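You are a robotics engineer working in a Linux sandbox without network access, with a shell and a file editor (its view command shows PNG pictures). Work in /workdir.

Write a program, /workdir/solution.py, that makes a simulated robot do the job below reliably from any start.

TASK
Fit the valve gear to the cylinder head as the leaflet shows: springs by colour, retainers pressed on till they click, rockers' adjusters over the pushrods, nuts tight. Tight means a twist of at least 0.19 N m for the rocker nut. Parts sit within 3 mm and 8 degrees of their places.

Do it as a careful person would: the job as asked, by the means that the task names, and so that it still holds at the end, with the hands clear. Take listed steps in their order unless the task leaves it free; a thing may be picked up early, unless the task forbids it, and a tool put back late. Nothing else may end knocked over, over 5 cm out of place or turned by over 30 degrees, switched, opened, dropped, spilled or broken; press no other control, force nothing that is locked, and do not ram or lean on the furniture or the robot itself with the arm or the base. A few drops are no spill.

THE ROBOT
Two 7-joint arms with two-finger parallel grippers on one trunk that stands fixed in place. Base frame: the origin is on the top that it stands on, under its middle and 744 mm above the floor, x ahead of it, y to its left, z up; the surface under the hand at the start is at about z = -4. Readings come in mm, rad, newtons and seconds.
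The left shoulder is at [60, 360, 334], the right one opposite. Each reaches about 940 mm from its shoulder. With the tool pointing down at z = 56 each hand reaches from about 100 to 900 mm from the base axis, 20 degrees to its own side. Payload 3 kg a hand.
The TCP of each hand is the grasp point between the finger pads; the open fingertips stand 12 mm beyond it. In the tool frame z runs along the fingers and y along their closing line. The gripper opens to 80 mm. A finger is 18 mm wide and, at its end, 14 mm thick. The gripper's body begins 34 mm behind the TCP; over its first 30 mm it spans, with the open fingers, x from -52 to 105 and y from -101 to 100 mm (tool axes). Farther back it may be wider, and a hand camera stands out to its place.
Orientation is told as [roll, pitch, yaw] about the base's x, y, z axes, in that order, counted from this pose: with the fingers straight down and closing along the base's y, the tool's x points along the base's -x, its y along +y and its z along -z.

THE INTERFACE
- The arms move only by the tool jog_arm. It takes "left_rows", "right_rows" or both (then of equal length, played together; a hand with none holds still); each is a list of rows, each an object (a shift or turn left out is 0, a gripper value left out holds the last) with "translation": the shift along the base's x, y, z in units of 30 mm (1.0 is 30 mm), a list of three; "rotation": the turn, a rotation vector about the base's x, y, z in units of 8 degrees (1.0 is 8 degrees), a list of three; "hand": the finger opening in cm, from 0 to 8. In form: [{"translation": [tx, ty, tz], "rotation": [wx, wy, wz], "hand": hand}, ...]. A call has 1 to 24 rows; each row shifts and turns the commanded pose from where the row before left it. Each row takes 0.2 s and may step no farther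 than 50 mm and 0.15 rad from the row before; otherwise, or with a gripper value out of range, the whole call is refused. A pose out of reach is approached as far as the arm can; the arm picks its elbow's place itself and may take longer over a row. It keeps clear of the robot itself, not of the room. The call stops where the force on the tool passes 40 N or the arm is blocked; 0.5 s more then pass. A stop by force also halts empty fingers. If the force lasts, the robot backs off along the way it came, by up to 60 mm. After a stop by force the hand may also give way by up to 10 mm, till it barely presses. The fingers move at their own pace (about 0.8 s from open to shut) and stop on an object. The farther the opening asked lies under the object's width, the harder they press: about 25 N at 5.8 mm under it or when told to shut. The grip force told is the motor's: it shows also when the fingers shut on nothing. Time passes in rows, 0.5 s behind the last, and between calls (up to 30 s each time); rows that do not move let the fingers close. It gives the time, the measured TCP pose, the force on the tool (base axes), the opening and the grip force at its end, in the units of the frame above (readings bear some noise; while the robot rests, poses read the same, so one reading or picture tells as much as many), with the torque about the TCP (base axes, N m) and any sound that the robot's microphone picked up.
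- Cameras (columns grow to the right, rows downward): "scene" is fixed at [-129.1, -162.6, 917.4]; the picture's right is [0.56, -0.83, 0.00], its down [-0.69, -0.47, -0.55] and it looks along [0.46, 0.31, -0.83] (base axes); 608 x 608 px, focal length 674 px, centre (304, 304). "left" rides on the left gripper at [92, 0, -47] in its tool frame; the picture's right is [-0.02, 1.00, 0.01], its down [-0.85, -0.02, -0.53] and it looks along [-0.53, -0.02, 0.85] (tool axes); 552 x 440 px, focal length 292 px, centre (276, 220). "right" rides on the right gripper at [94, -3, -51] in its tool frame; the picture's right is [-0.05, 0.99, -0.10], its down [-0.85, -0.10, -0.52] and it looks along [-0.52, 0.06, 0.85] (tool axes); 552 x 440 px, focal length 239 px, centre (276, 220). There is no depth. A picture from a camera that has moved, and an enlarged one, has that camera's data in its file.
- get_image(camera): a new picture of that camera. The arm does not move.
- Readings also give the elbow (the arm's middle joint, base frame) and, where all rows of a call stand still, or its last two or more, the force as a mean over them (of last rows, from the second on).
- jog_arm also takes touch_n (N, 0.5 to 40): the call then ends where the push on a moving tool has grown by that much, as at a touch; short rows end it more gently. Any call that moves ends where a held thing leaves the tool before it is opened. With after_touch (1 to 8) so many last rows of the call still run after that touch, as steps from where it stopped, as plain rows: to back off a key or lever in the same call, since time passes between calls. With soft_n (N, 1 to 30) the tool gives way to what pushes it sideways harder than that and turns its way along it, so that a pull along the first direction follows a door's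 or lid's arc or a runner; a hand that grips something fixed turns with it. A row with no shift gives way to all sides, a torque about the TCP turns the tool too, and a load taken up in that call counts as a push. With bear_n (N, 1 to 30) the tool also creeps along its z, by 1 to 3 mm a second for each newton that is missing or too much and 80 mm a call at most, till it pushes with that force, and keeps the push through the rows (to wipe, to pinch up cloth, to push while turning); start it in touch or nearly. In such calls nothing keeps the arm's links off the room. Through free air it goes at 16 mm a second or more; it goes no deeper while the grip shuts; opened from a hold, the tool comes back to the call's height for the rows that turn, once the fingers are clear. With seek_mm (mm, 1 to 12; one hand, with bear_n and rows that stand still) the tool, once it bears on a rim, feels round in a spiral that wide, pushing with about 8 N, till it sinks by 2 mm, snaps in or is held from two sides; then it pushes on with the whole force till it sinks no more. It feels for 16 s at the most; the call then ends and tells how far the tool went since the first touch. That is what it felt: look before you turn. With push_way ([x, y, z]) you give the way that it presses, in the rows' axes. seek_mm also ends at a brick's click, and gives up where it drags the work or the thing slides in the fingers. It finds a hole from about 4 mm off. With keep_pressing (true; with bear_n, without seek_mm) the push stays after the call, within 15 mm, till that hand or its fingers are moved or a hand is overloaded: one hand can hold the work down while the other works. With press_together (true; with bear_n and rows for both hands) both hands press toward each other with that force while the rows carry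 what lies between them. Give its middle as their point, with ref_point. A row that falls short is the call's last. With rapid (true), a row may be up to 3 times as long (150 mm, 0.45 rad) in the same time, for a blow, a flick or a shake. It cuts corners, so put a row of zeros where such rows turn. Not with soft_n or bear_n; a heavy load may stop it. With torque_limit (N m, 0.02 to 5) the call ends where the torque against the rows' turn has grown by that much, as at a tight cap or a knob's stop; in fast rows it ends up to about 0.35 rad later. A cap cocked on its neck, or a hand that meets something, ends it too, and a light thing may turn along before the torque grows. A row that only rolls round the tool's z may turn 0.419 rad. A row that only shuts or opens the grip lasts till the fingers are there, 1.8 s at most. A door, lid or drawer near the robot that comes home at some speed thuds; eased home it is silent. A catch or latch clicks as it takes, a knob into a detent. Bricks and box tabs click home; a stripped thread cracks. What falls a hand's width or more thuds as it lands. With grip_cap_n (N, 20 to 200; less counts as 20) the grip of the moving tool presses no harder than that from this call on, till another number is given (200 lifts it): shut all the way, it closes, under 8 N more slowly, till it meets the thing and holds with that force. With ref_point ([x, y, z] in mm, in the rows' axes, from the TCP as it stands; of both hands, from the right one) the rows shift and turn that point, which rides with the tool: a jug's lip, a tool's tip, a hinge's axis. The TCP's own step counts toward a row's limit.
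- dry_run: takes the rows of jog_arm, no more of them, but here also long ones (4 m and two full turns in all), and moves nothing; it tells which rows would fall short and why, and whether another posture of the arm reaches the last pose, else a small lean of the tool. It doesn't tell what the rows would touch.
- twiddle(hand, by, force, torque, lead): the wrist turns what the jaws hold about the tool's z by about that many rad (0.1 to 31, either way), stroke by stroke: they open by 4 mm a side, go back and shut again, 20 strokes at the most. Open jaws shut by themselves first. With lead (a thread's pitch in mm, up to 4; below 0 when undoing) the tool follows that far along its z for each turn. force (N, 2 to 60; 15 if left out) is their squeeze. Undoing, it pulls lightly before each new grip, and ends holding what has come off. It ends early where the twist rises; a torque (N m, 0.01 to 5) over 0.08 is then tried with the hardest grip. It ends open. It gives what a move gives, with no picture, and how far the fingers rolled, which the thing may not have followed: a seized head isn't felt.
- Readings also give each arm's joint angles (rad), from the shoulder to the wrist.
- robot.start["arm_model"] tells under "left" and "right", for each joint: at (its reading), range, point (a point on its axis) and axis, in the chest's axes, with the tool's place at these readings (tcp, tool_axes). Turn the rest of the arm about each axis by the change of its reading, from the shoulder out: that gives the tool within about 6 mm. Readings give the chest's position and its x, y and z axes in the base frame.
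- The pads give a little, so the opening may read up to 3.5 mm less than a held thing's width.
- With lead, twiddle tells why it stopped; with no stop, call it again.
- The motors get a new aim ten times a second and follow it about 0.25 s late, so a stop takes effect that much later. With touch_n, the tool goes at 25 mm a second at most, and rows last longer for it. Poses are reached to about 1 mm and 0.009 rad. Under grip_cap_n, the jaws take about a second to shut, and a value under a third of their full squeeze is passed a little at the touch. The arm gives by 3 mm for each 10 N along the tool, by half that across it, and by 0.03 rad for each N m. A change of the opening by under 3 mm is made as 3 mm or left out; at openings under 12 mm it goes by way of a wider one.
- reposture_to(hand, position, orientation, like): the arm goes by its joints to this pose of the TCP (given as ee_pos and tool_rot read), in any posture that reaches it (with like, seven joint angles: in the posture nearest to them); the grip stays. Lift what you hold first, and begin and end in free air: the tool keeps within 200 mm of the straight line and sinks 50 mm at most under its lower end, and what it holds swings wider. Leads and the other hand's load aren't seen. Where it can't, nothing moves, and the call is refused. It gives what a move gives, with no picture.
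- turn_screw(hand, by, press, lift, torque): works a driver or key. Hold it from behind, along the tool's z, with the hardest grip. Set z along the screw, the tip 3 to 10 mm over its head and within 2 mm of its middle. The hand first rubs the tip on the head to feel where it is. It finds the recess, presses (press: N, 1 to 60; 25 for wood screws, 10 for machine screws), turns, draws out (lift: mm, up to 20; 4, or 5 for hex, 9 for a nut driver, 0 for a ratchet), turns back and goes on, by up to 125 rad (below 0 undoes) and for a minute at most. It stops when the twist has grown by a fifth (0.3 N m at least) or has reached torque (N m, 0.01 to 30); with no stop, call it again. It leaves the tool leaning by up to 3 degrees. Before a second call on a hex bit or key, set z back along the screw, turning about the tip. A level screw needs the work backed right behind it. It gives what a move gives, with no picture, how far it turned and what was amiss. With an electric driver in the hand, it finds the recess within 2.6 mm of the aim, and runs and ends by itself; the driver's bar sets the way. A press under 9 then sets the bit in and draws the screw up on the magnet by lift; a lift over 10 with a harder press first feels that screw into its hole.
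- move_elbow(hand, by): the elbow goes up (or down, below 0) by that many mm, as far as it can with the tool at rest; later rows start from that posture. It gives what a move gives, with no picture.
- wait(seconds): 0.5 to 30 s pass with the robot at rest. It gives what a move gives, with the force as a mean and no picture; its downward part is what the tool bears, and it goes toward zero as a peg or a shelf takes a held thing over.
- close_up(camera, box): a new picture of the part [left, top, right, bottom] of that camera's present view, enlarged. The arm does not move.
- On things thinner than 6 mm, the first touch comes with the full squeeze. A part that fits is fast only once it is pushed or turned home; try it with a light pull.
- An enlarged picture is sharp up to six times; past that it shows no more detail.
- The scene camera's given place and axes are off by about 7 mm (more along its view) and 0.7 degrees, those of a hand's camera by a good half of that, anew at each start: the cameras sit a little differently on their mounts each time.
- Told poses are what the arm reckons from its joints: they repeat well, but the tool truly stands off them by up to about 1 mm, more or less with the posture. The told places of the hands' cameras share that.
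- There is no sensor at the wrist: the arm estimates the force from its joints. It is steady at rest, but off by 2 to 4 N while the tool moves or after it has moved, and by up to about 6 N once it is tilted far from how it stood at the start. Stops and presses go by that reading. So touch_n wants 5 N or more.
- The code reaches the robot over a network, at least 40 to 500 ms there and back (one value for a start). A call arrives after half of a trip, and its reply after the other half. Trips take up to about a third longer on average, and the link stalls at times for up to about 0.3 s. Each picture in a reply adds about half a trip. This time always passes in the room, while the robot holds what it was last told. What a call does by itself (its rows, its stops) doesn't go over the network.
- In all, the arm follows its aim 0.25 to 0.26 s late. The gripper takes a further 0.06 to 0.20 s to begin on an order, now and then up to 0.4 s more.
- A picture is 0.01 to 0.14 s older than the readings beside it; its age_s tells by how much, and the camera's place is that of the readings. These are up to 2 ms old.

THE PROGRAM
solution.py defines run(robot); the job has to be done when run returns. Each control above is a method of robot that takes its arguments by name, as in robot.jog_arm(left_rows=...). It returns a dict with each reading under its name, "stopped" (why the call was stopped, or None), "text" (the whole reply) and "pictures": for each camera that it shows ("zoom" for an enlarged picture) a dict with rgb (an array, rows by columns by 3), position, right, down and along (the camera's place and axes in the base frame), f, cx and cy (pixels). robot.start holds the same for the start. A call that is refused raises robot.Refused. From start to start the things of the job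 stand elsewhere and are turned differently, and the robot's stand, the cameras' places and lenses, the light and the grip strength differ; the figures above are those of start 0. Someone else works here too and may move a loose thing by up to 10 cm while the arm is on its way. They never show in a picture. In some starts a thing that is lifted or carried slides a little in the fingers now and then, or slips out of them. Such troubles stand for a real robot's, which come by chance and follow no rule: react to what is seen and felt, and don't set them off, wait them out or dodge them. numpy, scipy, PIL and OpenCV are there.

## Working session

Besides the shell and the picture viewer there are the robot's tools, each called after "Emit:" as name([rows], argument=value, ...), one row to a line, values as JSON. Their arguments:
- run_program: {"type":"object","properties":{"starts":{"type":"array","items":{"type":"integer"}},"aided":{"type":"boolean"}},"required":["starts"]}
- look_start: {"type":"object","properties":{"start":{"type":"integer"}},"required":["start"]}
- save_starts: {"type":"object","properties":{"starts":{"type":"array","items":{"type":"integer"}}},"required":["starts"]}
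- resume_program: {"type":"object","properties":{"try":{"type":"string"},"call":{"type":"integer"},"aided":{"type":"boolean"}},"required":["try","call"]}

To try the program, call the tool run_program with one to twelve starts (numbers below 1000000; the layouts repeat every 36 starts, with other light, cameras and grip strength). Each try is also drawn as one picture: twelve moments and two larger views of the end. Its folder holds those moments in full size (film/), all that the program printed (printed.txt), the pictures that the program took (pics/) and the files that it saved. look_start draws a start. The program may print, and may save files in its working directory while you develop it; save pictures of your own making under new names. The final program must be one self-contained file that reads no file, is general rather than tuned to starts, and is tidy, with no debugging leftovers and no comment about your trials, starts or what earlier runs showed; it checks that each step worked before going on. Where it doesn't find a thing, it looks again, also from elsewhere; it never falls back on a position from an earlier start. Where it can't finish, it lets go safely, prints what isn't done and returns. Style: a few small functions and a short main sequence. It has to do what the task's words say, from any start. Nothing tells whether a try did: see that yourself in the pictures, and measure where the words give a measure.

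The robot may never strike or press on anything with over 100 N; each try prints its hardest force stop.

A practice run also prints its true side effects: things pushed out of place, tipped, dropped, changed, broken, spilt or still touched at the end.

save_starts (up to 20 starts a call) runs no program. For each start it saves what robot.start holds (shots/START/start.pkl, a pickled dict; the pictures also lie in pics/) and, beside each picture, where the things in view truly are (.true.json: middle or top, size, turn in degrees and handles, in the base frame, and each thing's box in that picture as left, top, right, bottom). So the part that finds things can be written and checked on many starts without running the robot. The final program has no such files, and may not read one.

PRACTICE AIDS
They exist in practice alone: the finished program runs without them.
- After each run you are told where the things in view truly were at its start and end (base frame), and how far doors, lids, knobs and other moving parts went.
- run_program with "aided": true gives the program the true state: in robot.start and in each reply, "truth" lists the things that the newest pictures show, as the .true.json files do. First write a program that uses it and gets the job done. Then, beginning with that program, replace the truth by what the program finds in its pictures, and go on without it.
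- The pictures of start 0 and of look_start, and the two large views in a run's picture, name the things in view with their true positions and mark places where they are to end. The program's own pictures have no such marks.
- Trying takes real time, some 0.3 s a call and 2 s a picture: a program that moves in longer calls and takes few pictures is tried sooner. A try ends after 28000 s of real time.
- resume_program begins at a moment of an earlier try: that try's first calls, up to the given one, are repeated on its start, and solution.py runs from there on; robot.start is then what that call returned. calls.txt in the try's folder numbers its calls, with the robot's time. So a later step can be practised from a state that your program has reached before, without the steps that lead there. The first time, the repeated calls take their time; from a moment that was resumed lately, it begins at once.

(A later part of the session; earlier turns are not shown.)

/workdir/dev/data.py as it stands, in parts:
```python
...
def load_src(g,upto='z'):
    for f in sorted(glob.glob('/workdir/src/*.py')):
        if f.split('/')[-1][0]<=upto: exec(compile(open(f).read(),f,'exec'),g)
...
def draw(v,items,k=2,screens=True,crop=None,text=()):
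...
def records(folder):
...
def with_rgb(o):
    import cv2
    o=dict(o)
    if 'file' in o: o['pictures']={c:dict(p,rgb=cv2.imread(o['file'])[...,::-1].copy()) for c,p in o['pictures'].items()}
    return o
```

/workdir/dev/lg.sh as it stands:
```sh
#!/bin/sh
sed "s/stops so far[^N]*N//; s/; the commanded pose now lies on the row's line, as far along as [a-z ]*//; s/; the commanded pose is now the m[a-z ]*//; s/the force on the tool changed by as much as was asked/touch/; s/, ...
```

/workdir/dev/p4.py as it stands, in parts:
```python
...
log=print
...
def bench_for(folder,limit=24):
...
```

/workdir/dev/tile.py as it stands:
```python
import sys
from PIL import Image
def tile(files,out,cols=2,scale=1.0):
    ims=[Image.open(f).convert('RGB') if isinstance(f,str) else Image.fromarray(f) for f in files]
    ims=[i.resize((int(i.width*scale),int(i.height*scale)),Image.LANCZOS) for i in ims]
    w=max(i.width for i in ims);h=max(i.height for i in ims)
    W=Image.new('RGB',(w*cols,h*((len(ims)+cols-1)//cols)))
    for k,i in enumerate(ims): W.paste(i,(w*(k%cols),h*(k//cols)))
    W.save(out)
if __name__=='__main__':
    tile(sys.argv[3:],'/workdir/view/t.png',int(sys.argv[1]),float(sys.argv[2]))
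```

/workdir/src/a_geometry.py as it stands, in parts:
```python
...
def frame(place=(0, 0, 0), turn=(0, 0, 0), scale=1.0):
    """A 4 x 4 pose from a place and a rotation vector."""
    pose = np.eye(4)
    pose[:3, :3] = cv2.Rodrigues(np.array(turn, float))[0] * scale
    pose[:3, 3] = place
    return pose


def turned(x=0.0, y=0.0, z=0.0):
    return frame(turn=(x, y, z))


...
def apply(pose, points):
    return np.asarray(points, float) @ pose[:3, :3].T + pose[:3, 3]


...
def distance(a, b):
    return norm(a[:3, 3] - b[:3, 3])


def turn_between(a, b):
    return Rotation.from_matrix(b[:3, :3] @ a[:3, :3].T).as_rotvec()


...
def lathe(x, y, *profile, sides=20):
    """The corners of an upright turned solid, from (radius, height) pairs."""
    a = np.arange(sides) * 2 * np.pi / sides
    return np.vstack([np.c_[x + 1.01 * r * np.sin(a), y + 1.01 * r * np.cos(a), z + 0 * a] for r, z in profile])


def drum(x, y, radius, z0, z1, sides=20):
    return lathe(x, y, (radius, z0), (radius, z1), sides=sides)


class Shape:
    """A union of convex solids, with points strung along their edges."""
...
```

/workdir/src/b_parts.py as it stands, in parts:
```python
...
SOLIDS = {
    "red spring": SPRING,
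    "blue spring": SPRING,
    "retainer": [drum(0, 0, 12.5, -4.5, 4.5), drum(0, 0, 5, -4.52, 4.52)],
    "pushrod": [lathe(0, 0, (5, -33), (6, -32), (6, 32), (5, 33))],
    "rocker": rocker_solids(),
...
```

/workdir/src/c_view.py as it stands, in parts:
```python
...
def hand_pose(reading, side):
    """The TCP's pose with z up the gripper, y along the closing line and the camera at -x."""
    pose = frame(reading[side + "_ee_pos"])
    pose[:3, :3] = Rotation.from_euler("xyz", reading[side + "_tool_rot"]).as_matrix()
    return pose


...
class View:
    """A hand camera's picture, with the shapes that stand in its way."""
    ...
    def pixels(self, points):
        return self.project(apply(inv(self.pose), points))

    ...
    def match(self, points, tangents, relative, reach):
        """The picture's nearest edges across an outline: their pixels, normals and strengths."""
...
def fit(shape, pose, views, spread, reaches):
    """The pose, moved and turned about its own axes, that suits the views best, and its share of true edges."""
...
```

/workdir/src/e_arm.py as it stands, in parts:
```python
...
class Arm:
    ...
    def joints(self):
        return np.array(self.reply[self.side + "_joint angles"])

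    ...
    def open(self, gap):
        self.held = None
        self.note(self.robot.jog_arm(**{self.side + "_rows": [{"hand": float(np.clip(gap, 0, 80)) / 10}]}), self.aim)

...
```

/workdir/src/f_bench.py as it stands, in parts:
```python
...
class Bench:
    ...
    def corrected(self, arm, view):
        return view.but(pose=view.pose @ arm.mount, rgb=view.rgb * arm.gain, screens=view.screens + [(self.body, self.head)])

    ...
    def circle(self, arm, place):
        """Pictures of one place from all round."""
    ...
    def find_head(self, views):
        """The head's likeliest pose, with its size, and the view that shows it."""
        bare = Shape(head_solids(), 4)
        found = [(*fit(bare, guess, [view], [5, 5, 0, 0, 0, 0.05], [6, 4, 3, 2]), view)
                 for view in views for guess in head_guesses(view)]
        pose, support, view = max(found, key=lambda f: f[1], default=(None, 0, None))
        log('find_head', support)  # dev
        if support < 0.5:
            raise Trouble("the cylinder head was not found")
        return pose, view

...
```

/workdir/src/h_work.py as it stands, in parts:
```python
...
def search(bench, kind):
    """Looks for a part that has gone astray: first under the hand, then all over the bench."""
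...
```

```bash
cd /workdir && export OMP_NUM_THREADS=1 OPENBLAS_NUM_THREADS=1 && cat > dev/kin.py <<'E'
from data import *
load_src(globals(),'e')
class Chain:
    def __init__(s,start,side):
        m=start['arm_model'][side]; chest=frame(start['chest position']); chest[:3,:3]=np.transpose(start['chest axes'])
        s.at=np.array(m['at']); s.low,s.high=np.transpose(m['range']); s.points=apply(chest,m['point']); s.axes=np.array(m['axis'])@chest[:3,:3].T
        s.tool=hand_pose(start,side)
    def fk(s,q):
        T=np.eye(4); P=[];A=[]
        for p,a,d in zip(s.points,s.axes,q-s.at):
            P.append(apply(T,p)); A.append(T[:3,:3]@a); T=T@frame(p,a*d)@frame(-p)
        T=T@s.tool; P=np.array(P);A=np.array(A)
        return T,np.c_[np.cross(A,T[:3,3]-P)/1000,A].T,P
    def ik(s,goal,q,free=np.ones(7),n=20):
        for _ in range(n):
            T,J,P=s.fk(q); e=np.r_[(goal[:3,3]-T[:3,3])/1000,turn_between(T,goal)]; J=J*free
            if norm(e)<2e-4: break
            q=np.clip(q+J.T@np.linalg.solve(J@J.T+1e-4*np.eye(6),e),s.low,s.high)
        return q,norm(e[:3])*1000
if __name__=='__main__':
    R=records('031_start36'); C=Chain(R[0][3],'left'); last=R[0][3]; k=0
    for n,name,kw,o in R[1:400]:
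        if name=='jog_arm' and 'left_rows' in kw and len(kw['left_rows'])>5 and not o['stopped'] and n>60:
            q=np.array(last['left_joint angles']); T=C.fk(q)[0]; q0=q
            for r in kw['left_rows']:
                p=T[:3,3]+30*np.array(r['translation']); T=frame(turn=np.radians(8)*np.array(r['rotation']))@T; T[:3,3]=p; q,e=C.ik(T,q)
            k+=1
            if k%2: print(n,q0,np.array(o['left_joint angles'])-q0,q-o['left_joint angles'],round(distance(C.fk(np.array(o['left_joint angles']))[0],hand_pose(o,'left')),1))
        if 'left_ee_pos' in o: last=o
    print(R[389][3]['left_joint angles'],R[389][3]['left_elbow'])
E
python3 dev/kin.py
```

```text
66 [ 0.51 -0.43  0.11  2.92  0.07  0.64 -3.08] [-0.96 -0.08  0.25  0.04  0.2   0.03  2.22] [ 0.01  0.   -0.01 -0.   -0.01  0.01  0.  ] 0.3
69 [-0.72 -0.47  0.45  2.92  0.31  0.68 -0.3 ] [-0.15  0.52  0.04  0.02 -0.47 -0.51  0.33] [-0.04  0.    0.04  0.   -0.   -0.    0.  ] 0.6
78 [-0.8  -0.49  0.55  2.92  0.39  0.68 -0.36] [ 0.77  0.53  0.42 -0.47 -0.42 -0.02 -0.78] [-0.02 -0.    0.02  0.   -0.   -0.    0.  ] 0.7
83 [ 0.28  0.51  0.56  2.39 -0.7   0.39 -0.66] [-0.12 -0.12  0.15  0.04  0.16  0.07 -0.11] [-0.  0.  0. -0. -0.  0.  0.] 0.9
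121 [-1.18 -0.36  0.18  2.53  0.07  0.96 -0.85] [ 0.23  0.02  0.15  0.3   0.11 -0.32  0.07] [-0.03 -0.    0.03 -0.    0.02 -0.   -0.02] 0.8
126 [-1.04  0.15  0.33  2.83 -0.26  0.18 -0.47] [ 0.11  0.1  -0.14 -0.03 -0.14 -0.07  0.11] [-0.   -0.   -0.   -0.   -0.01  0.    0.01] 0.7
137 [-0.09  0.05  1.04  2.44 -0.1   0.67 -1.07] [ 0.3   0.44 -0.39 -0.05 -0.64 -0.21  0.45] [ 0. -0.  0.  0.  0. -0.  0.] 0.4
145 [-0.14  0.06  1.08  2.44 -0.08  0.67 -1.09] [-1.08 -0.42 -0.86  0.08  0.17  0.3   0.22] [-0.05 -0.    0.04  0.    0.02 -0.   -0.02] 0.9
180 [-0.76 -0.74  0.77  3.03  0.9   0.77 -1.32] [-0.19  0.8   0.25 -0.06  0.26 -0.76 -0.3 ] [ 0.08 -0.   -0.08 -0.01  0.02  0.   -0.02] 0.5
189 [-0.94 -0.7   0.95  2.92  0.77  0.85 -1.21] [ 0.82 -0.49  0.27  0.1   0.41  0.25  1.16] [-0.01 -0.    0.   -0.   -0.    0.   -0.01] 0.6
197 [-0.41 -1.29  1.28  2.85  1.22  1.38 -0.19] [-0.28  0.51  0.27 -0.46 -0.09 -0.3  -1.76] [-0.   -0.07 -0.01 -0.01  0.04  0.06 -0.03] 0.5
202 [-1.03 -0.9   2.04  2.33  1.46  0.89 -2.14] [ 0.09  0.08 -0.13  0.04 -0.12  0.03  0.06] [ 0. -0. -0.  0.  0.  0.  0.] 1.0
214 [-0.92 -0.92  1.97  2.33  1.28  0.87 -1.97] [-0.07  0.01  0.1  -0.02  0.02 -0.07 -0.01] [ 0.03 -0.05 -0.03 -0.    0.04  0.04 -0.01] 0.5
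225 [-0.33 -1.13  1.44  2.97  1.36  1.17 -0.2 ] [-0.11  0.06  0.21 -0.03  0.18 -0.09 -0.07] [ 0.01 -0.   -0.    0.    0.   -0.    0.  ] 0.5
238 [-1.14 -0.95  1.08  2.95  0.97  1.06 -0.69] [-0.47  0.38  0.65 -0.04  0.39 -0.47 -0.23] [-0.01  0.04  0.    0.   -0.02 -0.03  0.01] 0.4
247 [-1.2  -0.86  1.1   2.89  0.94  1.   -0.67] [ 0.96 -0.31  0.15 -0.03  0.21  0.28  0.64] [-0.01 -0.01 -0.    0.    0.01  0.01 -0.01] 1.0
263 [-0.24 -1.16  1.25  2.86  1.15  1.26 -0.02] [-1.46  0.78 -0.23 -0.15 -0.63 -0.56 -1.36] [-0.    0.   -0.   -0.   -0.01  0.01 -0.01] 0.6
268 [-1.54  0.41  0.59  2.63 -0.92  0.28 -0.35] [ 0.1   0.08 -0.12 -0.05 -0.12 -0.03  0.1 ] [-0.   -0.    0.    0.   -0.01 -0.    0.01] 0.7
276 [-0.81 -0.76  1.69  2.25  0.95  1.02 -1.27] [-0.3  -0.15  0.44 -0.05  0.3  -0.23 -0.15] [ 0.01 -0.02 -0.02 -0.    0.02  0.02 -0.01] 0.8
284 [-0.83 -0.69  1.72  2.25  0.87  0.97 -1.22] [-0.8   0.26 -1.11  0.27 -0.58  0.03  0.2 ] [ 0.02  0.01 -0.02  0.   -0.01 -0.01  0.01] 0.4
328 [-0.73 -0.59  0.27  3.03  0.23  0.7  -0.95] [-1.79  0.45  2.05 -0.04  0.9  -0.58 -0.64] [ 1.81  0.19 -2.29  0.04 -1.58 -0.11  1.1 ] 0.9
337 [-1.38 -0.76  1.02  2.91  0.84  0.9  -1.39] [ 0.57 -0.07  0.65 -0.66  0.18  0.16  0.08] [ 0.    0.01  0.    0.   -0.01 -0.   -0.  ] 1.3
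342 [-1.16 -0.92  2.18  2.19  1.27  0.76 -1.44] [ 0.08  0.08 -0.11  0.05 -0.1   0.04  0.05] [-0. -0. -0. -0. -0.  0. -0.] 1.0
387 [-0.95 -0.35 -0.03  2.53 -0.01  0.96 -0.78] [ 1.07 -0.25 -0.32  0.5  -0.29 -0.25 -1.25] [-0.26  0.02  0.34  0.    0.3  -0.02 -0.21] 0.4
390 [ 0.64 -0.65 -1.1   3.03 -0.99  0.7  -1.6 ] [-0.08 -0.23  0.16 -0.01  0.11  0.25 -0.05] [-0.    0.01  0.01 -0.    0.01 -0.   -0.  ] 0.7
396 [ 0.46 -0.73 -0.79  3.   -0.69  0.84 -0.72] [ 0.18  0.08 -0.32  0.03 -0.3  -0.14  0.16] [-0.06  0.74  0.68 -0.    2.03 -0.65 -1.36] 0.5
[0.639, -0.648, -1.105, 3.033, -0.991, 0.698, -1.599] [-25.0, 515.2, 607.9]
```

```bash
cd /workdir && export OMP_NUM_THREADS=1 OPENBLAS_NUM_THREADS=1 && cat > dev/chain.py <<'E'
class Chain:
    """An arm's joints. All methods take many postures at once."""

    def __init__(self, start, side):
        model, chest = start["arm_model"][side], np.array(start["chest axes"])
        self.points, self.axes = model["point"] @ chest + start["chest position"], model["axis"] @ chest
        self.at, self.tool = model["at"], hand_pose(start, side)
        self.low, self.high = np.transpose(model["range"])

    def forward(self, postures):
        """The hand's poses, and a point on each joint's axis and its direction."""
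        links = np.tile(np.eye(4), (len(postures), 7, 1, 1))
        turns = (postures - self.at)[..., None] * self.axes
        links[..., :3, :3] = Rotation.from_rotvec(turns.reshape(-1, 3)).as_matrix().reshape(-1, 7, 3, 3)
        links[..., :3, 3] = self.points - (links[..., :3, :3] @ self.points[..., None])[..., 0]
        for n in range(1, 7):
            links[:, n] = links[:, n - 1] @ links[:, n]
        points, axes = ((links[..., :3, :3] @ v[..., None])[..., 0] for v in (self.points, self.axes))
        return links[:, 6] @ self.tool, points + links[..., :3, 3], axes

    def reach(self, postures, goal, steps):
        """The postures after the least motion that takes the hand to the goal, and by how many mm they miss it."""
        for _ in range(steps):
            hands, points, axes = self.forward(postures)
            turn = Rotation.from_matrix(goal[:3, :3] @ hands[:, :3, :3].swapaxes(1, 2)).as_rotvec()
            error = np.c_[goal[:3, 3] - hands[:, :3, 3], 300 * turn]
            slopes = np.concatenate([np.cross(axes, hands[:, None, :3, 3] - points), 300 * axes], 2)
            change = (slopes @ np.linalg.solve(slopes.swapaxes(1, 2) @ slopes + 30 * np.eye(6), error[..., None]))[..., 0]
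            postures = postures + change / np.maximum(2 * abs(change).max(1, keepdims=True), 1)
        return postures, norm(error, axis=1)
E
cat > dev/k3.py <<'E'
from data import *
load_src(globals(),'g'); exec(open('dev/chain.py').read())
R=records('031_start36'); C=Chain(R[0][3],'left')
def seg(a,b,n): return a[:,None]+np.linspace(0,1,n)[:,None]*(b-a)[:,None]
def dists(Q,sg):
    H,P,A=C.forward(Q); S=P[:,1]; W=P[:,5]
    col=seg(S*(1,1,0.15),S,8); sh=seg(S-65*A[:,1],S+65*A[:,1],5); wr=seg(W,W+sg*80*A[:,5],4); ho=seg(H[:,:3,3]+120*H[:,:3,2],H[:,:3,3]+260*H[:,:3,2],5)
    D=lambda a,b: norm(a[:,:,None]-b[:,None],axis=3).min((1,2))
    return np.c_[D(col,wr),D(sh,wr),D(col,ho),D(sh,ho)]
if __name__=='__main__':
    for f in ('031_start36','031_start44','031_start50','031_start48','027_start2','027_start7','027_start10','027_start13'):
        R=records(f)
        for n,name,kw,o in R:
            if name=='jog_arm' and "robot's body" in o.get('text',''):
                side='left' if 'left_rows' in kw else 'right'; C=Chain(R[0][3],side); q=np.array([o[side+'_joint angles']])
                print(f,n,side,q[0],np.round(o[side+'_ee_pos']),dists(q,1).round(),dists(q,-1).round()[0,:2])
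    C=Chain(R[0][3],'left')
    for r,z,p in ((125,10,0),(125,10,.3),(160,10,0),(200,10,0),(200,60,0),(230,120,0)):
        G=frame((60+r,360,z),(0,p,0))@turned(z=-.8); q5=np.linspace(-2.5,2.5,11); Q=np.array([[-.6*np.sin(a),0,0,2.9,a,0.1,-a] for a in q5]); t0=time.time()
        Q,e=C.reach(Q,G,12); print(r,z,p,time.time()-t0); print(np.c_[Q,e,dists(Q,1).round(),dists(Q,-1).round()[:,:2]][(Q[:,3]<3.03)&(e<1)])
E
python3 dev/k3.py
```

```text
031_start36 389 left [ 0.64 -0.65 -1.1   3.03 -0.99  0.7  -1.6 ] [334. 402. 137.] [[214. 161. 278. 236.]] [160. 127.]
031_start36 396 left [ 0.64 -0.65 -1.11  3.03 -0.99  0.7  -0.56] [335. 402. 137.] [[214. 161. 277. 235.]] [159. 126.]
031_start36 403 left [ 0.64 -0.63 -1.11  3.03 -0.99  0.68 -0.03] [334. 402. 135.] [[214. 161. 277. 236.]] [160. 127.]
031_start36 410 left [ 0.64 -0.64 -1.11  3.03 -0.99  0.7   0.48] [335. 402. 137.] [[214. 161. 278. 236.]] [160. 127.]
031_start36 417 left [ 0.64 -0.64 -1.11  3.03 -0.98  0.7   1.01] [334. 402. 137.] [[214. 161. 277. 236.]] [160. 127.]
031_start36 434 left [ 0.64 -0.64 -1.11  3.03 -0.98  0.69 -0.56] [334. 402. 136.] [[214. 161. 278. 236.]] [160. 127.]
031_start36 441 left [ 0.65 -0.64 -1.11  3.03 -0.99  0.69 -0.03] [334. 402. 135.] [[214. 161. 277. 235.]] [160. 126.]
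031_start36 448 left [ 0.65 -0.64 -1.11  3.03 -0.99  0.7   0.5 ] [335. 402. 137.] [[214. 161. 277. 235.]] [160. 127.]
031_start36 455 left [ 0.64 -0.66 -1.11  3.03 -0.99  0.71  1.01] [335. 402. 139.] [[214. 161. 277. 235.]] [160. 127.]
027_start2 212 right [-0.93 -0.33  2.5   2.85  0.65  0.09  1.26] [154. -43.  36.] [[256. 240. 332. 293.]] [222. 192.]
125 10 0 0.0024993419647216797
[[  0.31   0.32  -0.11   2.96  -3.39   0.14   2.79   0.   201.   228.   125.   136.   208.   237.  ]
 [  0.15   0.32  -0.05   2.95  -3.27   0.13   2.57   0.   210.   236.   125.   140.   212.   242.  ]
 [ -0.02   0.32   0.01   2.94  -3.12   0.12   2.31   0.   213.   243.   125.   141.   213.   242.  ]
 [ -0.34   0.32   0.12   2.96  -2.87   0.14   1.84   0.   207.   236.   125.   135.   198.   225.  ]
 [  0.63   0.32  -0.25   2.99   2.69   0.18  -3.11   0.   172.   207.   125.   120.   195.   221.  ]
 [  0.4    0.32  -0.15   2.97   2.83   0.15  -3.37   0.   194.   222.   125.   133.   205.   233.  ]
 [  0.22   0.32  -0.07   2.95   2.96   0.13  -3.61   0.   207.   232.   125.   138.   210.   240.  ]
 [  0.14   0.32  -0.04   2.95   3.03   0.12  -3.74   0.   210.   237.   125.   140.   212.   242.  ]
 [  0.15   0.32  -0.05   2.95   3.02   0.12  -3.72   0.   210.   236.   125.   140.   212.   242.  ]]
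125 10 0.3 0.0018498897552490234
[[ -0.02   0.5    0.06   2.74  -3.23  -0.21   2.46   0.   269.   300.   161.   216.   270.   310.  ]
 [  0.17   0.5   -0.35   2.79  -2.57  -0.21   1.59   0.   256.   278.   161.   213.   229.   232.  ]
 [  0.29   0.5   -0.55   2.86  -2.23  -0.23   1.18   0.   235.   244.   161.   208.   187.   181.  ]]
160 10 0 0.0017485618591308594
[[  0.22   0.34  -0.05   2.86  -3.43   0.06   2.79   0.   232.   252.   160.   169.   242.   269.  ]
 [  0.07   0.34  -0.01   2.85  -3.24   0.05   2.49   0.   246.   268.   160.   172.   247.   274.  ]
 [ -0.12   0.34   0.02   2.85  -2.98   0.05   2.08   0.   246.   272.   160.   172.   243.   262.  ]
 [ -0.33   0.33   0.09   2.88  -2.73   0.08   1.69   0.   236.   262.   160.   165.   216.   240.  ]
 [  0.58   0.33  -0.22   2.92   2.54   0.12  -2.97   0.   186.   219.   160.   150.   222.   245.  ]
 [  0.4    0.33  -0.12   2.89   2.67   0.09  -3.19   0.   207.   234.   160.   161.   232.   258.  ]
 [  0.25   0.34  -0.06   2.87   2.82   0.06  -3.43   0.   227.   248.   160.   168.   240.   267.  ]
 [  0.18   0.34  -0.04   2.86   2.91   0.06  -3.57   0.   237.   256.   160.   170.   244.   271.  ]
 [  0.18   0.34  -0.04   2.86   2.91   0.06  -3.57   0.   237.   256.   160.   170.   244.   271.  ]]
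200 10 0 0.0017926692962646484
[[  0.11   0.37   0.02   2.75  -3.45  -0.02   2.78   0.   269.   282.   200.   209.   282.   305.  ]
 [  0.01   0.37   0.     2.73  -3.18  -0.03   2.4    0.   288.   308.   200.   210.   288.   311.  ]
 [ -0.12   0.37  -0.02   2.75  -2.81  -0.02   1.88   0.   281.   305.   200.   209.   267.   280.  ]
 [ -0.3    0.35   0.03   2.8   -2.5    0.02   1.43   0.   263.   288.   200.   202.   224.   247.  ]
 [  0.5    0.34  -0.15   2.85   2.33   0.07  -2.77   0.   196.   227.   200.   190.   248.   271.  ]
 [  0.32   0.35  -0.04   2.81   2.48   0.02  -3.     0.   222.   245.   200.   201.   262.   287.  ]
 [  0.23   0.36  -0.     2.78   2.6    0.    -3.17   0.   239.   257.   200.   205.   270.   294.  ]
 [  0.15   0.37   0.02   2.76   2.75  -0.02  -3.38   0.   259.   273.   200.   208.   279.   302.  ]
 [  0.13   0.37   0.02   2.76   2.78  -0.02  -3.43   0.   263.   277.   200.   209.   280.   304.  ]]
200 60 0 0.0017709732055664062
[[  0.06   0.18  -0.1    2.78  -3.05  -0.18   2.21   0.   288.   294.   200.   201.   287.   282.  ]
 [  0.18   0.18  -0.29   2.79  -2.85  -0.18   1.95   0.   284.   280.   200.   197.   273.   253.  ]
 [  0.26   0.18  -0.42   2.81  -2.72  -0.18   1.77   0.   278.   266.   200.   194.   258.   230.  ]]
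230 120 0 0.0017704963684082031
[[ -0.04   0.03   0.04   2.71  -3.14  -0.4    2.35   0.   318.   315.   230.   230.   318.   318.  ]
 [ -1.75  -0.18   1.6    2.74  -2.7   -0.43   1.79   0.   308.   244.   230.   167.   287.   224.  ]]
```

```bash
cd /workdir && export OMP_NUM_THREADS=1 OPENBLAS_NUM_THREADS=1 && cat > dev/v1.py <<'E'
from p4 import *
import re
def view_at(f,n,b=None,R=None):
    b=b or bench_for(f,0)[0]; R=R or records(f); h=R[n][2]['camera']; last=[o for k,_,_,o in R[:n+1] if h+'_ee_pos' in o][-1]
    v=b.corrected(b.arms[h=='right'],View(with_rgb(R[n][3])['pictures'][h],hand_pose(last,h),last[h+'_finger_gap'])); v.truth=R[n][3].get('truth'); v.side=h; v.gap=last[h+'_finger_gap']; return b,v
def tagged(f,tag):
    out=[]; n=0; kind=None
    for l in open(f'runs/{f}/log.txt'):
        m=re.match(r'  #(\d+) get_image',l)
        if m: n=int(m[1])
        if l.startswith('====='): kind=re.match(r'===== (\D+) \d',l)[1]
        if l.startswith(tag): out.append((n,kind,[float(x) for x in re.findall(r'-?\d+\.\d*',l)]))
    return out
if __name__=='__main__':
    ims=[]
    for f,k in (('031_start48',1),('031_start44',7),('031_start36',1),('031_start50',1)):
        n,kind,x=[t for t in tagged(f,'held') if t[1]=='retainer'][k]; b,v=view_at(f,n); print(f,n,x)
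        P=v.hand@frame(x[:3],(0,x[3],0)); a=draw(v,[(b.shapes[kind],P)],4,crop=14); ims.append(a)
    tile(ims,'view/t.png',2)
E
python3 dev/v1.py
```

```text
031_start48 186 [1.91, 0.06, -9.13, 0.02, 0.0, 1.0, 0.69, 0.14]
031_start44 223 [2.26, -0.22, -8.79, -0.13, -0.0, 0.99, 0.55, 0.43]
031_start36 297 [0.42, -0.05, -10.0, 0.03, -0.0, 1.0, 0.78, 0.39]
031_start50 242 [1.4, 0.06, -9.57, 0.02, 0.0, 1.0, 0.86, 0.17]
```

View /workdir/view/t.png

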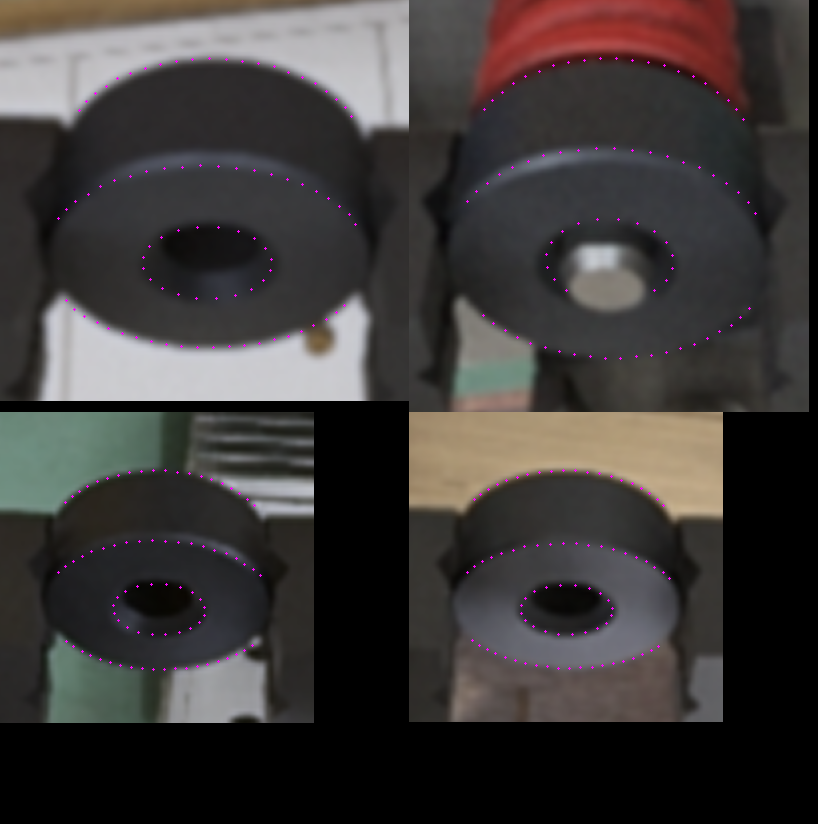

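```bash
cd /workdir && export OMP_NUM_THREADS=1 OPENBLAS_NUM_THREADS=1 && cat > dev/v2.py <<'E'
from v1 import *
import collections
D=collections.defaultdict(list)
for f in '025_start36 025_start38 025_start39 031_start36 031_start44 031_start48 031_start50'.split():
    R=records(f); b=bench_for(f,0)[0]; H={n:x for n,k,x in tagged(f,'head')}
    for n,kind,x in tagged(f,'held'):
        if n in H and max(x[6:8])>.45:
            _,v=view_at(f,n,b,R); v.screens=v.screens[:1]; T=[t for t in v.truth if NAMES.get(t['name'])==kind and norm(t['centre']-v.hand[:3,3])<45]; hd=[t for t in v.truth if t['name']=='cylinder head']
            if kind!='rocker' and hd: D[kind].append((f,b.scale,v,x,T[0]['centre'] if T else None,np.r_[np.subtract(H[n][:2],hd[0]['centre'][:2]),0]))
def test(kind,solids):
    E=[];S=[];X=[]; sh={}
    for f,s,v,x,t,he in D[kind]:
        if f not in sh: sh[f]=Shape([s*q for q in solids],1.5)
        P=v.hand@frame(x[:3],(0,x[3],0))
        for _ in range(2): P,sup=fit(sh[f],P,[v],[1.5,.2,3,.005,.08,.005],[7,5,4,3,2,2])
        S.append(sup); X.append((inv(v.hand)@P)[:3,3])
        if t is not None: E.append(np.r_[(P[:3,3]-t)@v.hand[:3,:3],he@v.hand[:3,:2]])
    return f'n {len(S)}/{len(E)} sup {np.mean(S):.3f} held {np.mean(X,0)} sd {np.std(X,0)[0]:.2f} err {np.mean(E,0)} sd {np.std(E,0)}'
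if __name__=='__main__':
    for k in D: print(k,test(k,SOLIDS[k]))
    for c in (.5,.8,1.1):
      for h in (4.5,5):
        print(c,h,test('retainer',[lathe(0,0,(12.5-c,-4.5),(12.5,c-4.5),(12.5,4.5-c),(12.5-c,4.5)),drum(0,0,h,-4.52,4.52)]))
    for r,z in ((12.2,4.5),(12.2,4.2),(12.4,4.1)): print(r,z,test('retainer',[drum(0,0,r,-z,z),drum(0,0,4.8,-z-.02,z+.02)]))
E
python3 dev/v2.py
```

```text
red spring n 23/23 sup 0.757 held [  1.03  -0.05 -18.31] sd 0.93 err [ 1.88 -0.01 -1.21 -1.37  0.02] sd [0.74 0.48 0.82 0.53 0.4 ]
retainer n 26/14 sup 0.702 held [  1.45  -0.06 -10.14] sd 0.80 err [ 2.72  0.11 -1.56 -0.15 -0.02] sd [0.45 0.37 0.79 1.04 0.48]
pushrod n 14/14 sup 0.712 held [  0.89  -0.13 -28.98] sd 0.51 err [-0.04  0.56  0.61  1.14  0.21] sd [0.86 0.3  0.78 0.3  0.45]
nut n 12/4 sup 0.734 held [ -0.01  -0.06 -10.82] sd 0.69 err [ 0.24  0.51 -1.01  0.87 -0.68] sd [0.31 0.15 0.87 0.59 0.18]
blue spring n 18/18 sup 0.761 held [  0.53  -0.03 -17.85] sd 0.71 err [ 1.46 -0.12 -1.14 -1.64 -0.03] sd [0.55 0.57 0.71 0.51 0.39]
0.5 4.5 n 26/14 sup 0.668 held [ 0.37 -0.06 -9.49] sd 0.70 err [ 1.75  0.1  -0.95 -0.15 -0.02] sd [0.51 0.35 0.78 1.04 0.48]
0.5 5 n 26/14 sup 0.745 held [ 0.13 -0.06 -9.3 ] sd 0.68 err [ 1.46  0.1  -0.73 -0.15 -0.02] sd [0.38 0.36 0.88 1.04 0.48]
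0.8 4.5 n 26/14 sup 0.588 held [-0.52 -0.04 -8.9 ] sd 0.82 err [ 0.81  0.12 -0.29 -0.15 -0.02] sd [0.44 0.37 0.88 1.04 0.48]
0.8 5 n 26/14 sup 0.670 held [-0.74 -0.03 -8.74] sd 0.66 err [ 0.6   0.12 -0.13 -0.15 -0.02] sd [0.5  0.36 0.84 1.04 0.48]
1.1 4.5 n 26/14 sup 0.521 held [-0.42 -0.05 -8.98] sd 0.79 err [ 0.76  0.12 -0.28 -0.15 -0.02] sd [0.59 0.38 0.95 1.04 0.48]
1.1 5 n 26/14 sup 0.591 held [-1.18 -0.03 -8.47] sd 0.82 err [ 0.24  0.13  0.09 -0.15 -0.02] sd [0.65 0.37 0.87 1.04 0.48]
12.2 4.5 n 26/14 sup 0.685 held [ 0.84 -0.06 -9.81] sd 0.77 err [ 2.08  0.11 -1.19 -0.15 -0.02] sd [0.49 0.37 0.9  1.04 0.48]
12.2 4.2 n 26/14 sup 0.665 held [ 0.36 -0.06 -9.43] sd 0.68 err [ 1.61  0.1  -0.81 -0.15 -0.02] sd [0.6  0.37 0.87 1.04 0.48]
12.4 4.1 n 26/14 sup 0.672 held [ 0.38 -0.06 -9.4 ] sd 0.65 err [ 1.7   0.1  -0.82 -0.15 -0.02] sd [0.48 0.36 0.86 1.04 0.48]
```

```bash
cd /workdir && sh dev/lg.sh 031_start36 | grep -B4 -A1 'passed its limit' | cut -c1-250; sh dev/lg.sh 031_start36 | awk '/===== nut 2/,/===== nut 3/' | grep -v 'TRUE\|ranked\|dry_run' | tail -n +18 | sed 's/how far the fingers rolled//' | cut -c1-215; grep twists runs/031_start36/log.txt; grep ===== runs/031_start36/log.txt | awk '{printf "%s ", $NF}'; tail -1 runs/031_start36/log.txt
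```

```text
held [ 0.12 -0.25 -7.49] [-0. -0.  1.] [0.57 0.3 ]
head [302.48 197.48  51.16] -1.627 0.59
  #811 jog l t=1332.3  [298.8, 124.5, 136.3] [0.002, 0.005, 3.08] F[1.5, -2.6, 0.4] Tz-0.21 g18.3/29.7
  #812 jog l t=1335.4 {'touch_n': 6} [298.8, 125.0, 107.6] [0.002, 0.005, 3.079] F[-0.4, -2.3, 1.5] Tz-0.27 g18.3/29.8
  #813 jog l t=1337.2 {'touch_n': 6} [299.0, 124.6, 105.0] [0.002, 0.007, 3.079] F[0.7, -2.3, 1.7] Tz-0.22 g18.3/30.4  stopped in row 4: the force on the tool passed its limit at 59 N (the readings are from after the stop)
short [ 0.52 -0.13  0.75]
held [  0.24  -0.16 -10.92] [ 0.01 -0.    1.  ] [0.69 0.69]
head [302.39 199.14  49.36] -1.6287 0.61
  #924 jog r t=1649.1 {'touch_n': 12} [304.1, 223.3, 142.6] [-0.001, -0.01, -2.679] F[-0.1, 0.5, -1.1] Tz0.06 g22.3/29.9 
held [  0.05  -0.14 -10.74] [ 0.02 -0.    1.  ] [0.78 0.21]
head [302.46 198.68  49.33] -1.6286 0.59
  #926 jog r t=1650.7  [304.5, 223.0, 136.8] [0.001, -0.019, -2.68] F[-0.2, 1.0, -0.5] Tz0.01 g22.3/30.1 
  #927 jog r t=1652.6 {'touch_n': 6} [303.8, 222.9, 128.1] [0.001, -0.019, -2.68] F[0.7, 0.8, 0.1] Tz0.37 g22.0/30.3  stopped in row 5: touch
short [-0.35  0.09  5.68]
held [ -0.01  -0.14 -10.68] [ 0.04 -0.    1.  ] [0.76 0.26]
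miss [-0.29  0.1   5.74] q [ 0.28  0.88  1.03  1.83 -0.89  1.   -1.91]
  #929 twi r t=1662.9 {'by': 4.0, 'lead': 1.1168352809261215, 'torque': 0.12} [304.8, 223.3, 127.1] [-0.014, 0.014, -0.396] F[-1.8, 0.0, -0.4] Tz-0.02 g35.1/0.0  fingers rolled: 3.997 strokes: 2
  #930 jog r t=1665.8  [305.0, 223.1, 127.2] [-0.004, -0.021, -2.672] F[-1.3, 1.6, -1.2] Tz-0.04 g35.1/0.0 
  #931 jog r t=1666.7 {'touch_n': 12} [304.4, 222.6, 124.6] [-0.005, -0.005, -2.678] F[-1.8, 1.5, -0.1] Tz0.01 g35.1/0.1 
  #932 twi r t=1677.3 {'by': 4.0, 'lead': 1.1168352809261215, 'torque': 0.12} [304.7, 223.1, 124.0] [0.002, 0.004, -0.394] F[-1.1, -0.5, 0.3] Tz-0.09 g35.7/0.0  fingers rolled: 3.997 strokes: 2
  #933 jog r t=1680.2  [304.7, 223.2, 123.8] [-0.005, -0.003, -2.668] F[-0.7, 0.3, -1.8] Tz-0.07 g35.7/0.0 
  #934 jog r t=1681.2 {'touch_n': 12} [303.7, 222.5, 125.3] [-0.005, -0.004, -2.677] F[-0.6, 0.9, -1.9] Tz-0.12 g35.7/0.1 
  #935 twi r t=1690.6 {'by': 4.0, 'lead': 1.1168352809261215, 'torque': 0.12} [304.3, 223.4, 124.8] [0.002, 0.0, -0.396] F[-1.6, -0.9, -0.1] Tz0.13 g36.2/0.1  fingers rolled: 3.997 strokes: 2
  #936 jog r t=1693.5  [305.2, 223.2, 124.6] [-0.002, 0.004, -2.672] F[1.0, 1.0, -1.1] Tz-0.05 g36.2/0.1 
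  #937 jog r t=1694.3 {'touch_n': 12} [304.3, 222.7, 125.8] [-0.002, 0.003, -2.677] F[0.2, 2.0, 0.6] Tz-0.18 g36.2/0.1 
  #938 twi r t=1704.7 {'by': 4.0, 'lead': 1.1168352809261215, 'torque': 0.12} [304.7, 223.1, 125.3] [0.002, -0.002, -0.396] F[-0.8, -0.6, 0.4] Tz0.06 g35.7/0.0  fingers rolled: 3.997 strokes: 2
  #939 jog r t=1707.6  [304.8, 222.9, 125.4] [0.002, 0.007, -2.668] F[-1.2, -0.4, -0.8] Tz0.02 g35.7/0.0 
  #940 jog r t=1708.5 {'touch_n': 12} [303.1, 222.9, 125.4] [0.002, 0.005, -2.679] F[-1.2, 0.0, -1.8] Tz-0.04 g35.7/0.1 
  #941 twi r t=1719.1 {'by': 4.0, 'lead': 1.1168352809261215, 'torque': 0.12} [304.9, 223.0, 123.8] [0.001, 0.0, -0.394] F[-0.9, 1.5, -0.3] Tz-0.07 g35.7/0.0  fingers rolled: 3.997 strokes: 2
  #942 jog r t=1722.0  [304.9, 222.5, 124.3] [-0.002, 0.005, -2.667] F[-1.1, 1.0, -0.1] Tz-0.06 g35.7/0.0 
  #943 jog r t=1722.9 {'touch_n': 12} [303.6, 223.2, 125.1] [0.0, -0.003, -2.676] F[-0.7, -0.1, -1.1] Tz-0.04 g35.7/0.1 
  #944 twi r t=1733.5 {'by': 4.0, 'lead': 1.1168352809261215, 'torque': 0.12} [304.9, 223.1, 124.6] [0.002, 0.002, -0.4] F[-1.6, 0.3, -1.0] Tz-0.07 g35.1/0.0  fingers rolled: 3.997 strokes: 2
  #945 jog r t=1736.4  [304.5, 223.1, 124.6] [-0.002, 0.004, -2.667] F[-1.0, 1.1, 1.3] Tz-0.01 g35.1/0.0 
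  #946 jog r t=1737.3 {'touch_n': 12} [303.5, 222.6, 125.9] [-0.004, 0.004, -2.676] F[-1.2, 1.4, -0.2] Tz-0.01 g35.1/0.0 
  #947 twi r t=1748.0 {'by': 4.0, 'lead': 1.1168352809261215, 'torque': 0.12} [304.9, 222.9, 125.2] [0.0, 0.007, -0.392] F[0.4, 0.5, -0.1] Tz0.08 g35.7/0.1  fingers rolled: 3.997 strokes: 2
  #948 jog r t=1750.9  [304.8, 223.1, 126.0] [-0.003, -0.003, -2.67] F[-0.9, 0.0, -1.3] Tz-0.1 g35.7/0.0 
  #949 jog r t=1751.8 {'touch_n': 12} [303.5, 223.0, 125.7] [-0.003, -0.005, -2.677] F[-0.9, 0.4, -1.8] Tz-0.12 g35.7/0.0 
  #950 twi r t=1762.5 {'by': 4.0, 'lead': 1.1168352809261215, 'torque': 0.12} [304.8, 222.8, 125.0] [0.002, 0.005, -0.4] F[-0.9, 0.4, 1.2] Tz0.0 g35.1/0.1  fingers rolled: 3.997 strokes: 2
  #951 jog r t=1765.4  [305.5, 223.1, 124.9] [-0.007, -0.003, -2.667] F[-1.2, 0.2, 0.7] Tz-0.07 g35.1/0.1 
  #952 jog r t=1766.3 {'touch_n': 12} [304.0, 223.1, 124.6] [-0.007, -0.004, -2.674] F[-0.6, 0.7, 0.0] Tz0.09 g35.1/0.0 
  #953 twi r t=1781.6 {'by': 4.0, 'lead': 1.1168352809261215, 'torque': 0.12} [304.2, 223.1, 124.1] [0.0, -0.007, 1.883] F[-0.2, -0.5, 0.7] Tz-0.05 g36.2/0.0  fingers rolled: 1.239 strokes: 3 stopped: the twist at t
  #954 jog r t=1782.9  [304.2, 223.0, 146.2] [0.0, -0.007, 1.883] F[-0.7, -0.2, -1.2] Tz-0.11 g36.2/0.1 
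  #955 jog r t=1786.4  [305.0, 223.6, 151.9] [-0.002, 0.002, -2.679] F[-0.7, 1.3, -0.4] Tz-0.02 g36.2/0.1 
confirm nut 2 [-0.34  0.17 -0.53] [-0.01  0.    1.  ] 0.82 empty 0.3
  #957 jog r t=1787.7  [304.9, 223.4, 152.0] [-0.002, 0.002, -2.679] F[-0.7, 1.2, -0.4] Tz-0.04 g36.2/0.0 
  #958 jog r t=1788.6  [304.9, 223.4, 152.0] [-0.002, 0.002, -2.679] F[-0.7, 1.3, -0.2] Tz-0.01 g36.2/0.0 
  #959 jog r t=1790.5 {'touch_n': 12} [303.3, 222.4, 124.6] [-0.002, 0.002, -2.679] F[-0.6, 0.5, -0.1] Tz0.25 g36.2/0.1 
  #960 twi r t=1802.7 {'by': 4.0, 'lead': 1.1168352809261215, 'torque': 0.12} [303.1, 223.1, 124.5] [-0.002, -0.004, -2.886] F[-0.8, 0.4, -0.6] Tz0.19 g35.1/0.1  fingers rolled: 0.209 strokes: 2 stopped: the twist a
  #961 jog r t=1803.8  [302.7, 222.5, 142.1] [-0.002, -0.004, -2.886] F[-0.7, -0.7, -1.5] Tz-0.11 g35.1/0.0 
  #962 jog r t=1804.8  [302.7, 222.5, 141.9] [-0.002, -0.004, -2.886] F[-0.7, -0.8, -1.6] Tz-0.11 g13.3/0.1 
  #963 jog r t=1806.0  [303.9, 223.1, 140.9] [-0.002, -0.002, -2.671] F[-1.0, 0.5, -0.4] Tz-0.16 g13.3/0.1 
  #964 jog r t=1807.7 {'touch_n': 6} [304.5, 222.8, 133.5] [-0.002, -0.002, -2.673] F[0.0, 0.9, 0.9] Tz-0.1 g13.3/0.0  stopped in row 5: touch
top [ 0.64 -0.03  1.42]
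  #965 jog r t=1809.2 {'bear_n': np.float64(26.324383283827153)} [304.6, 224.0, 133.3] [0.0, 0.004, -2.674] F[-1.7, -7.5, 26.8] Tz-0.14 g13.6/1.0 
  #966 jog r t=1811.4 {'bear_n': np.float64(26.324383283827153)} [306.8, 224.8, 133.2] [0.0, 0.004, -3.023] F[2.0, -3.7, 23.9] Tz0.07 g13.6/1.8 
  #967 jog r t=1812.3  [304.2, 223.1, 142.9] [0.002, 0.005, -3.023] F[0.3, 0.9, -0.3] Tz-0.25 g13.3/0.1 
  #968 jog r t=1813.6  [303.2, 222.9, 141.1] [-0.002, -0.003, -2.677] F[-1.0, 0.8, 0.1] Tz-0.12 g13.3/0.0 
  #969 jog r t=1815.6 {'touch_n': 6} [304.1, 222.9, 133.6] [-0.001, -0.003, -2.681] F[-1.9, -1.3, 0.8] Tz0.07 g13.3/0.1  stopped in row 6: touch
top [0.24 0.07 1.52]
  #970 jog r t=1817.0 {'bear_n': np.float64(26.324383283827153)} [303.9, 223.5, 133.1] [0.0, 0.002, -2.683] F[-3.9, -9.5, 26.2] Tz0.03 g13.9/2.1 
  #971 jog r t=1819.2 {'bear_n': np.float64(26.324383283827153)} [306.5, 225.0, 133.3] [0.0, 0.003, -3.021] F[-0.1, -4.4, 26.5] Tz0.02 g13.9/1.6 
  #972 jog r t=1820.0  [303.9, 222.6, 142.2] [-0.002, -0.002, -3.03] F[-0.7, 1.4, 0.0] Tz-0.18 g13.3/0.0 
  #973 jog r t=1821.5  [304.1, 223.3, 141.4] [0.0, -0.002, -2.672] F[-0.1, 0.0, 0.4] Tz-0.1 g13.3/0.0 
  #974 jog r t=1823.4 {'touch_n': 6} [303.7, 223.5, 133.5] [0.0, -0.002, -2.676] F[-0.5, 0.8, 2.9] Tz0.01 g13.3/0.4  stopped in row 6: touch
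top [-0.16  0.67  1.42]
  #975 jog r t=1825.0 {'bear_n': np.float64(26.324383283827153)} [303.6, 224.1, 133.2] [0.0, 0.002, -2.674] F[-3.0, -4.2, 25.7] Tz-0.02 g13.6/1.3 
  #976 jog r t=1827.1 {'bear_n': np.float64(26.324383283827153)} [306.2, 224.9, 133.0] [0.0, 0.007, -3.02] F[2.9, -3.2, 27.1] Tz0.17 g13.9/2.0 
  #977 jog r t=1828.0  [303.8, 223.0, 141.6] [0.002, 0.0, -3.023] F[-0.4, 0.2, -2.2] Tz-0.16 g13.3/0.1 
twists [0.32 0.2  0.33]
===== nut 3 call 977 t 1828.0
twists [0.28 0.   0.18 0.2  0.3 ]
twists [0.32 0.2  0.33]
twists [0.13 0.2  0.27 0.35]
98.2 218.7 313.2 411.7 449.7 558.1 666.3 859.1 909.8 949.9 989.2 1044.9 1085.1 1138.9 1186.5 1245.4 1341.3 1618.5 1828.0 2048.8 cpu 94.345487257
```

```bash
cd /workdir && export OMP_NUM_THREADS=1 OPENBLAS_NUM_THREADS=1 && cat > dev/v3.py <<'E'
from v2 import *
import re
def score(kind,fn,p):
    s=test(kind,fn(*p)); return float(re.search(r'sup (\S+)',s)[1]),s
def tune(kind,fn,p,steps):
    best,s=score(kind,fn,p)
    for k in (1,.5):
        for i,d in enumerate(steps):
            for sg in (1,-1):
                while d:
                    q=list(p); q[i]+=sg*d*k; v,t=score(kind,fn,q)
                    if v<=best+.001 or q[i]<=0: break
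                    best,s,p=v,t,q
    print(kind,np.array(p),s)
tune('retainer',lambda r,z,c,h:[lathe(0,0,(r-c,-z),(r,c-z),(r,z-c),(r-c,z)),drum(0,0,h,-z-.02,z+.02)],[12.3,4.4,.45,4.95],[0,.15,.15,.15])
tune('nut',lambda r,z,c,h,k,m:[lathe(0,0,(r-c,-k),(r,c-k),(r,z-c),(r-c,z)),drum(0,0,m,-z,-k),drum(0,0,h,-z-.02,z+.02)],[12.5,9,.3,5,3,8],[0,0,.2,.2,.3,.4])
D['red spring']=D['red spring'][::2]+D['blue spring'][::2]
tune('red spring',lambda r,z,c,h:[lathe(0,0,(r-c,-z),(r,c-z),(r,z-c),(r-c,z)),drum(0,0,h,-z-.02,z+.02)],[11.9,16.9,.3,8.4],[0,.2,.2,.2])
E
python3 dev/v3.py
```

```text
retainer [12.3   4.55  0.53  5.1 ] n 26/14 sup 0.753 held [-0.35 -0.05 -9.02] sd 0.70 err [ 0.96  0.1  -0.41 -0.15 -0.02] sd [0.37 0.35 0.89 1.04 0.48]
nut [12.5  9.   0.5  5.2  3.   8. ] n 12/4 sup 0.729 held [ -0.91  -0.05 -10.18] sd 0.62 err [-0.68  0.49 -0.37  0.87 -0.68] sd [0.2  0.09 0.9  0.59 0.18]
red spring [11.9 17.2  0.1  8.2] n 21/21 sup 0.749 held [  0.7   -0.02 -18.16] sd 0.90 err [ 1.61 -0.01 -1.18 -1.54  0.06] sd [0.72 0.59 0.74 0.5  0.44]
```

```bash
cd /workdir && export OMP_NUM_THREADS=1 OPENBLAS_NUM_THREADS=1 && cat > dev/k4.py <<'E'
from p4 import *
R=records('031_start36'); print(R[813][3]['text'][-330:]); print(R[953][3]['text'][-200:]); print(R[0][3]['arm_model']['right']['range'],R[0][3]['arm_model']['right']['axis'])
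ims=[]
for f,ks in (('028_start49',(3,7)),('030_start68',(3,11))):
    b,V,T=bench_for(f,16)
    for k in ks:
        v=V[k]; im=np.uint8(np.clip(v.rgb,0,255)).copy()
        for x in range(0,251,50):
            for y in range(-560,561,40):
                p=v.pixels(np.array([x,y,0.])); cv2.circle(im,tuple(p.astype(int)),1+(abs(y) in(0,360))+(x==100),(255,0,255),-1)
        ims.append(im)
tile(ims,'view/t.png',2)
E
python3 dev/k4.py
```

```text
ool's z of: [1.047, -5.236]
chest position: [0.1, -0.1, 333.9]
chest axes: [[1.0, 0.0, 0.0001], [0.0, 1.0, 0.0], [-0.0001, 0.0, 1.0]]
stops so far: 1, the hardest at 59 N
stopped in row 4 (left hand): the force on the tool passed its limit at 59 N (the readings are from after the stop); the commanded pose is now the measured one
33.9]
chest axes: [[1.0, 0.0, 0.0], [0.0, 1.0, 0.0], [0.0, 0.0, 1.0]]
stops so far: 1, the hardest at 59 N
fingers rolled: 1.239
strokes: 3
stopped: the twist at the wrist rose to the torque asked for
[[-2.86234, 2.86234], [-1.72788, 1.72788], [-2.86234, 2.86234], [0.10472, 3.03687], [-2.86234, 2.86234], [-0.57596, 3.12414], [-3.64774, 2.07694]] [[0.0, 0.0, 1.0], [-0.489, 0.8723, 0.0], [0.2977, 0.1669, 0.9399], [-0.5406, 0.841, 0.0219], [0.7123, 0.4714, -0.52], [-0.5518, 0.834, 0.0], [0.0004, 0.0004, -1.0]]
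```

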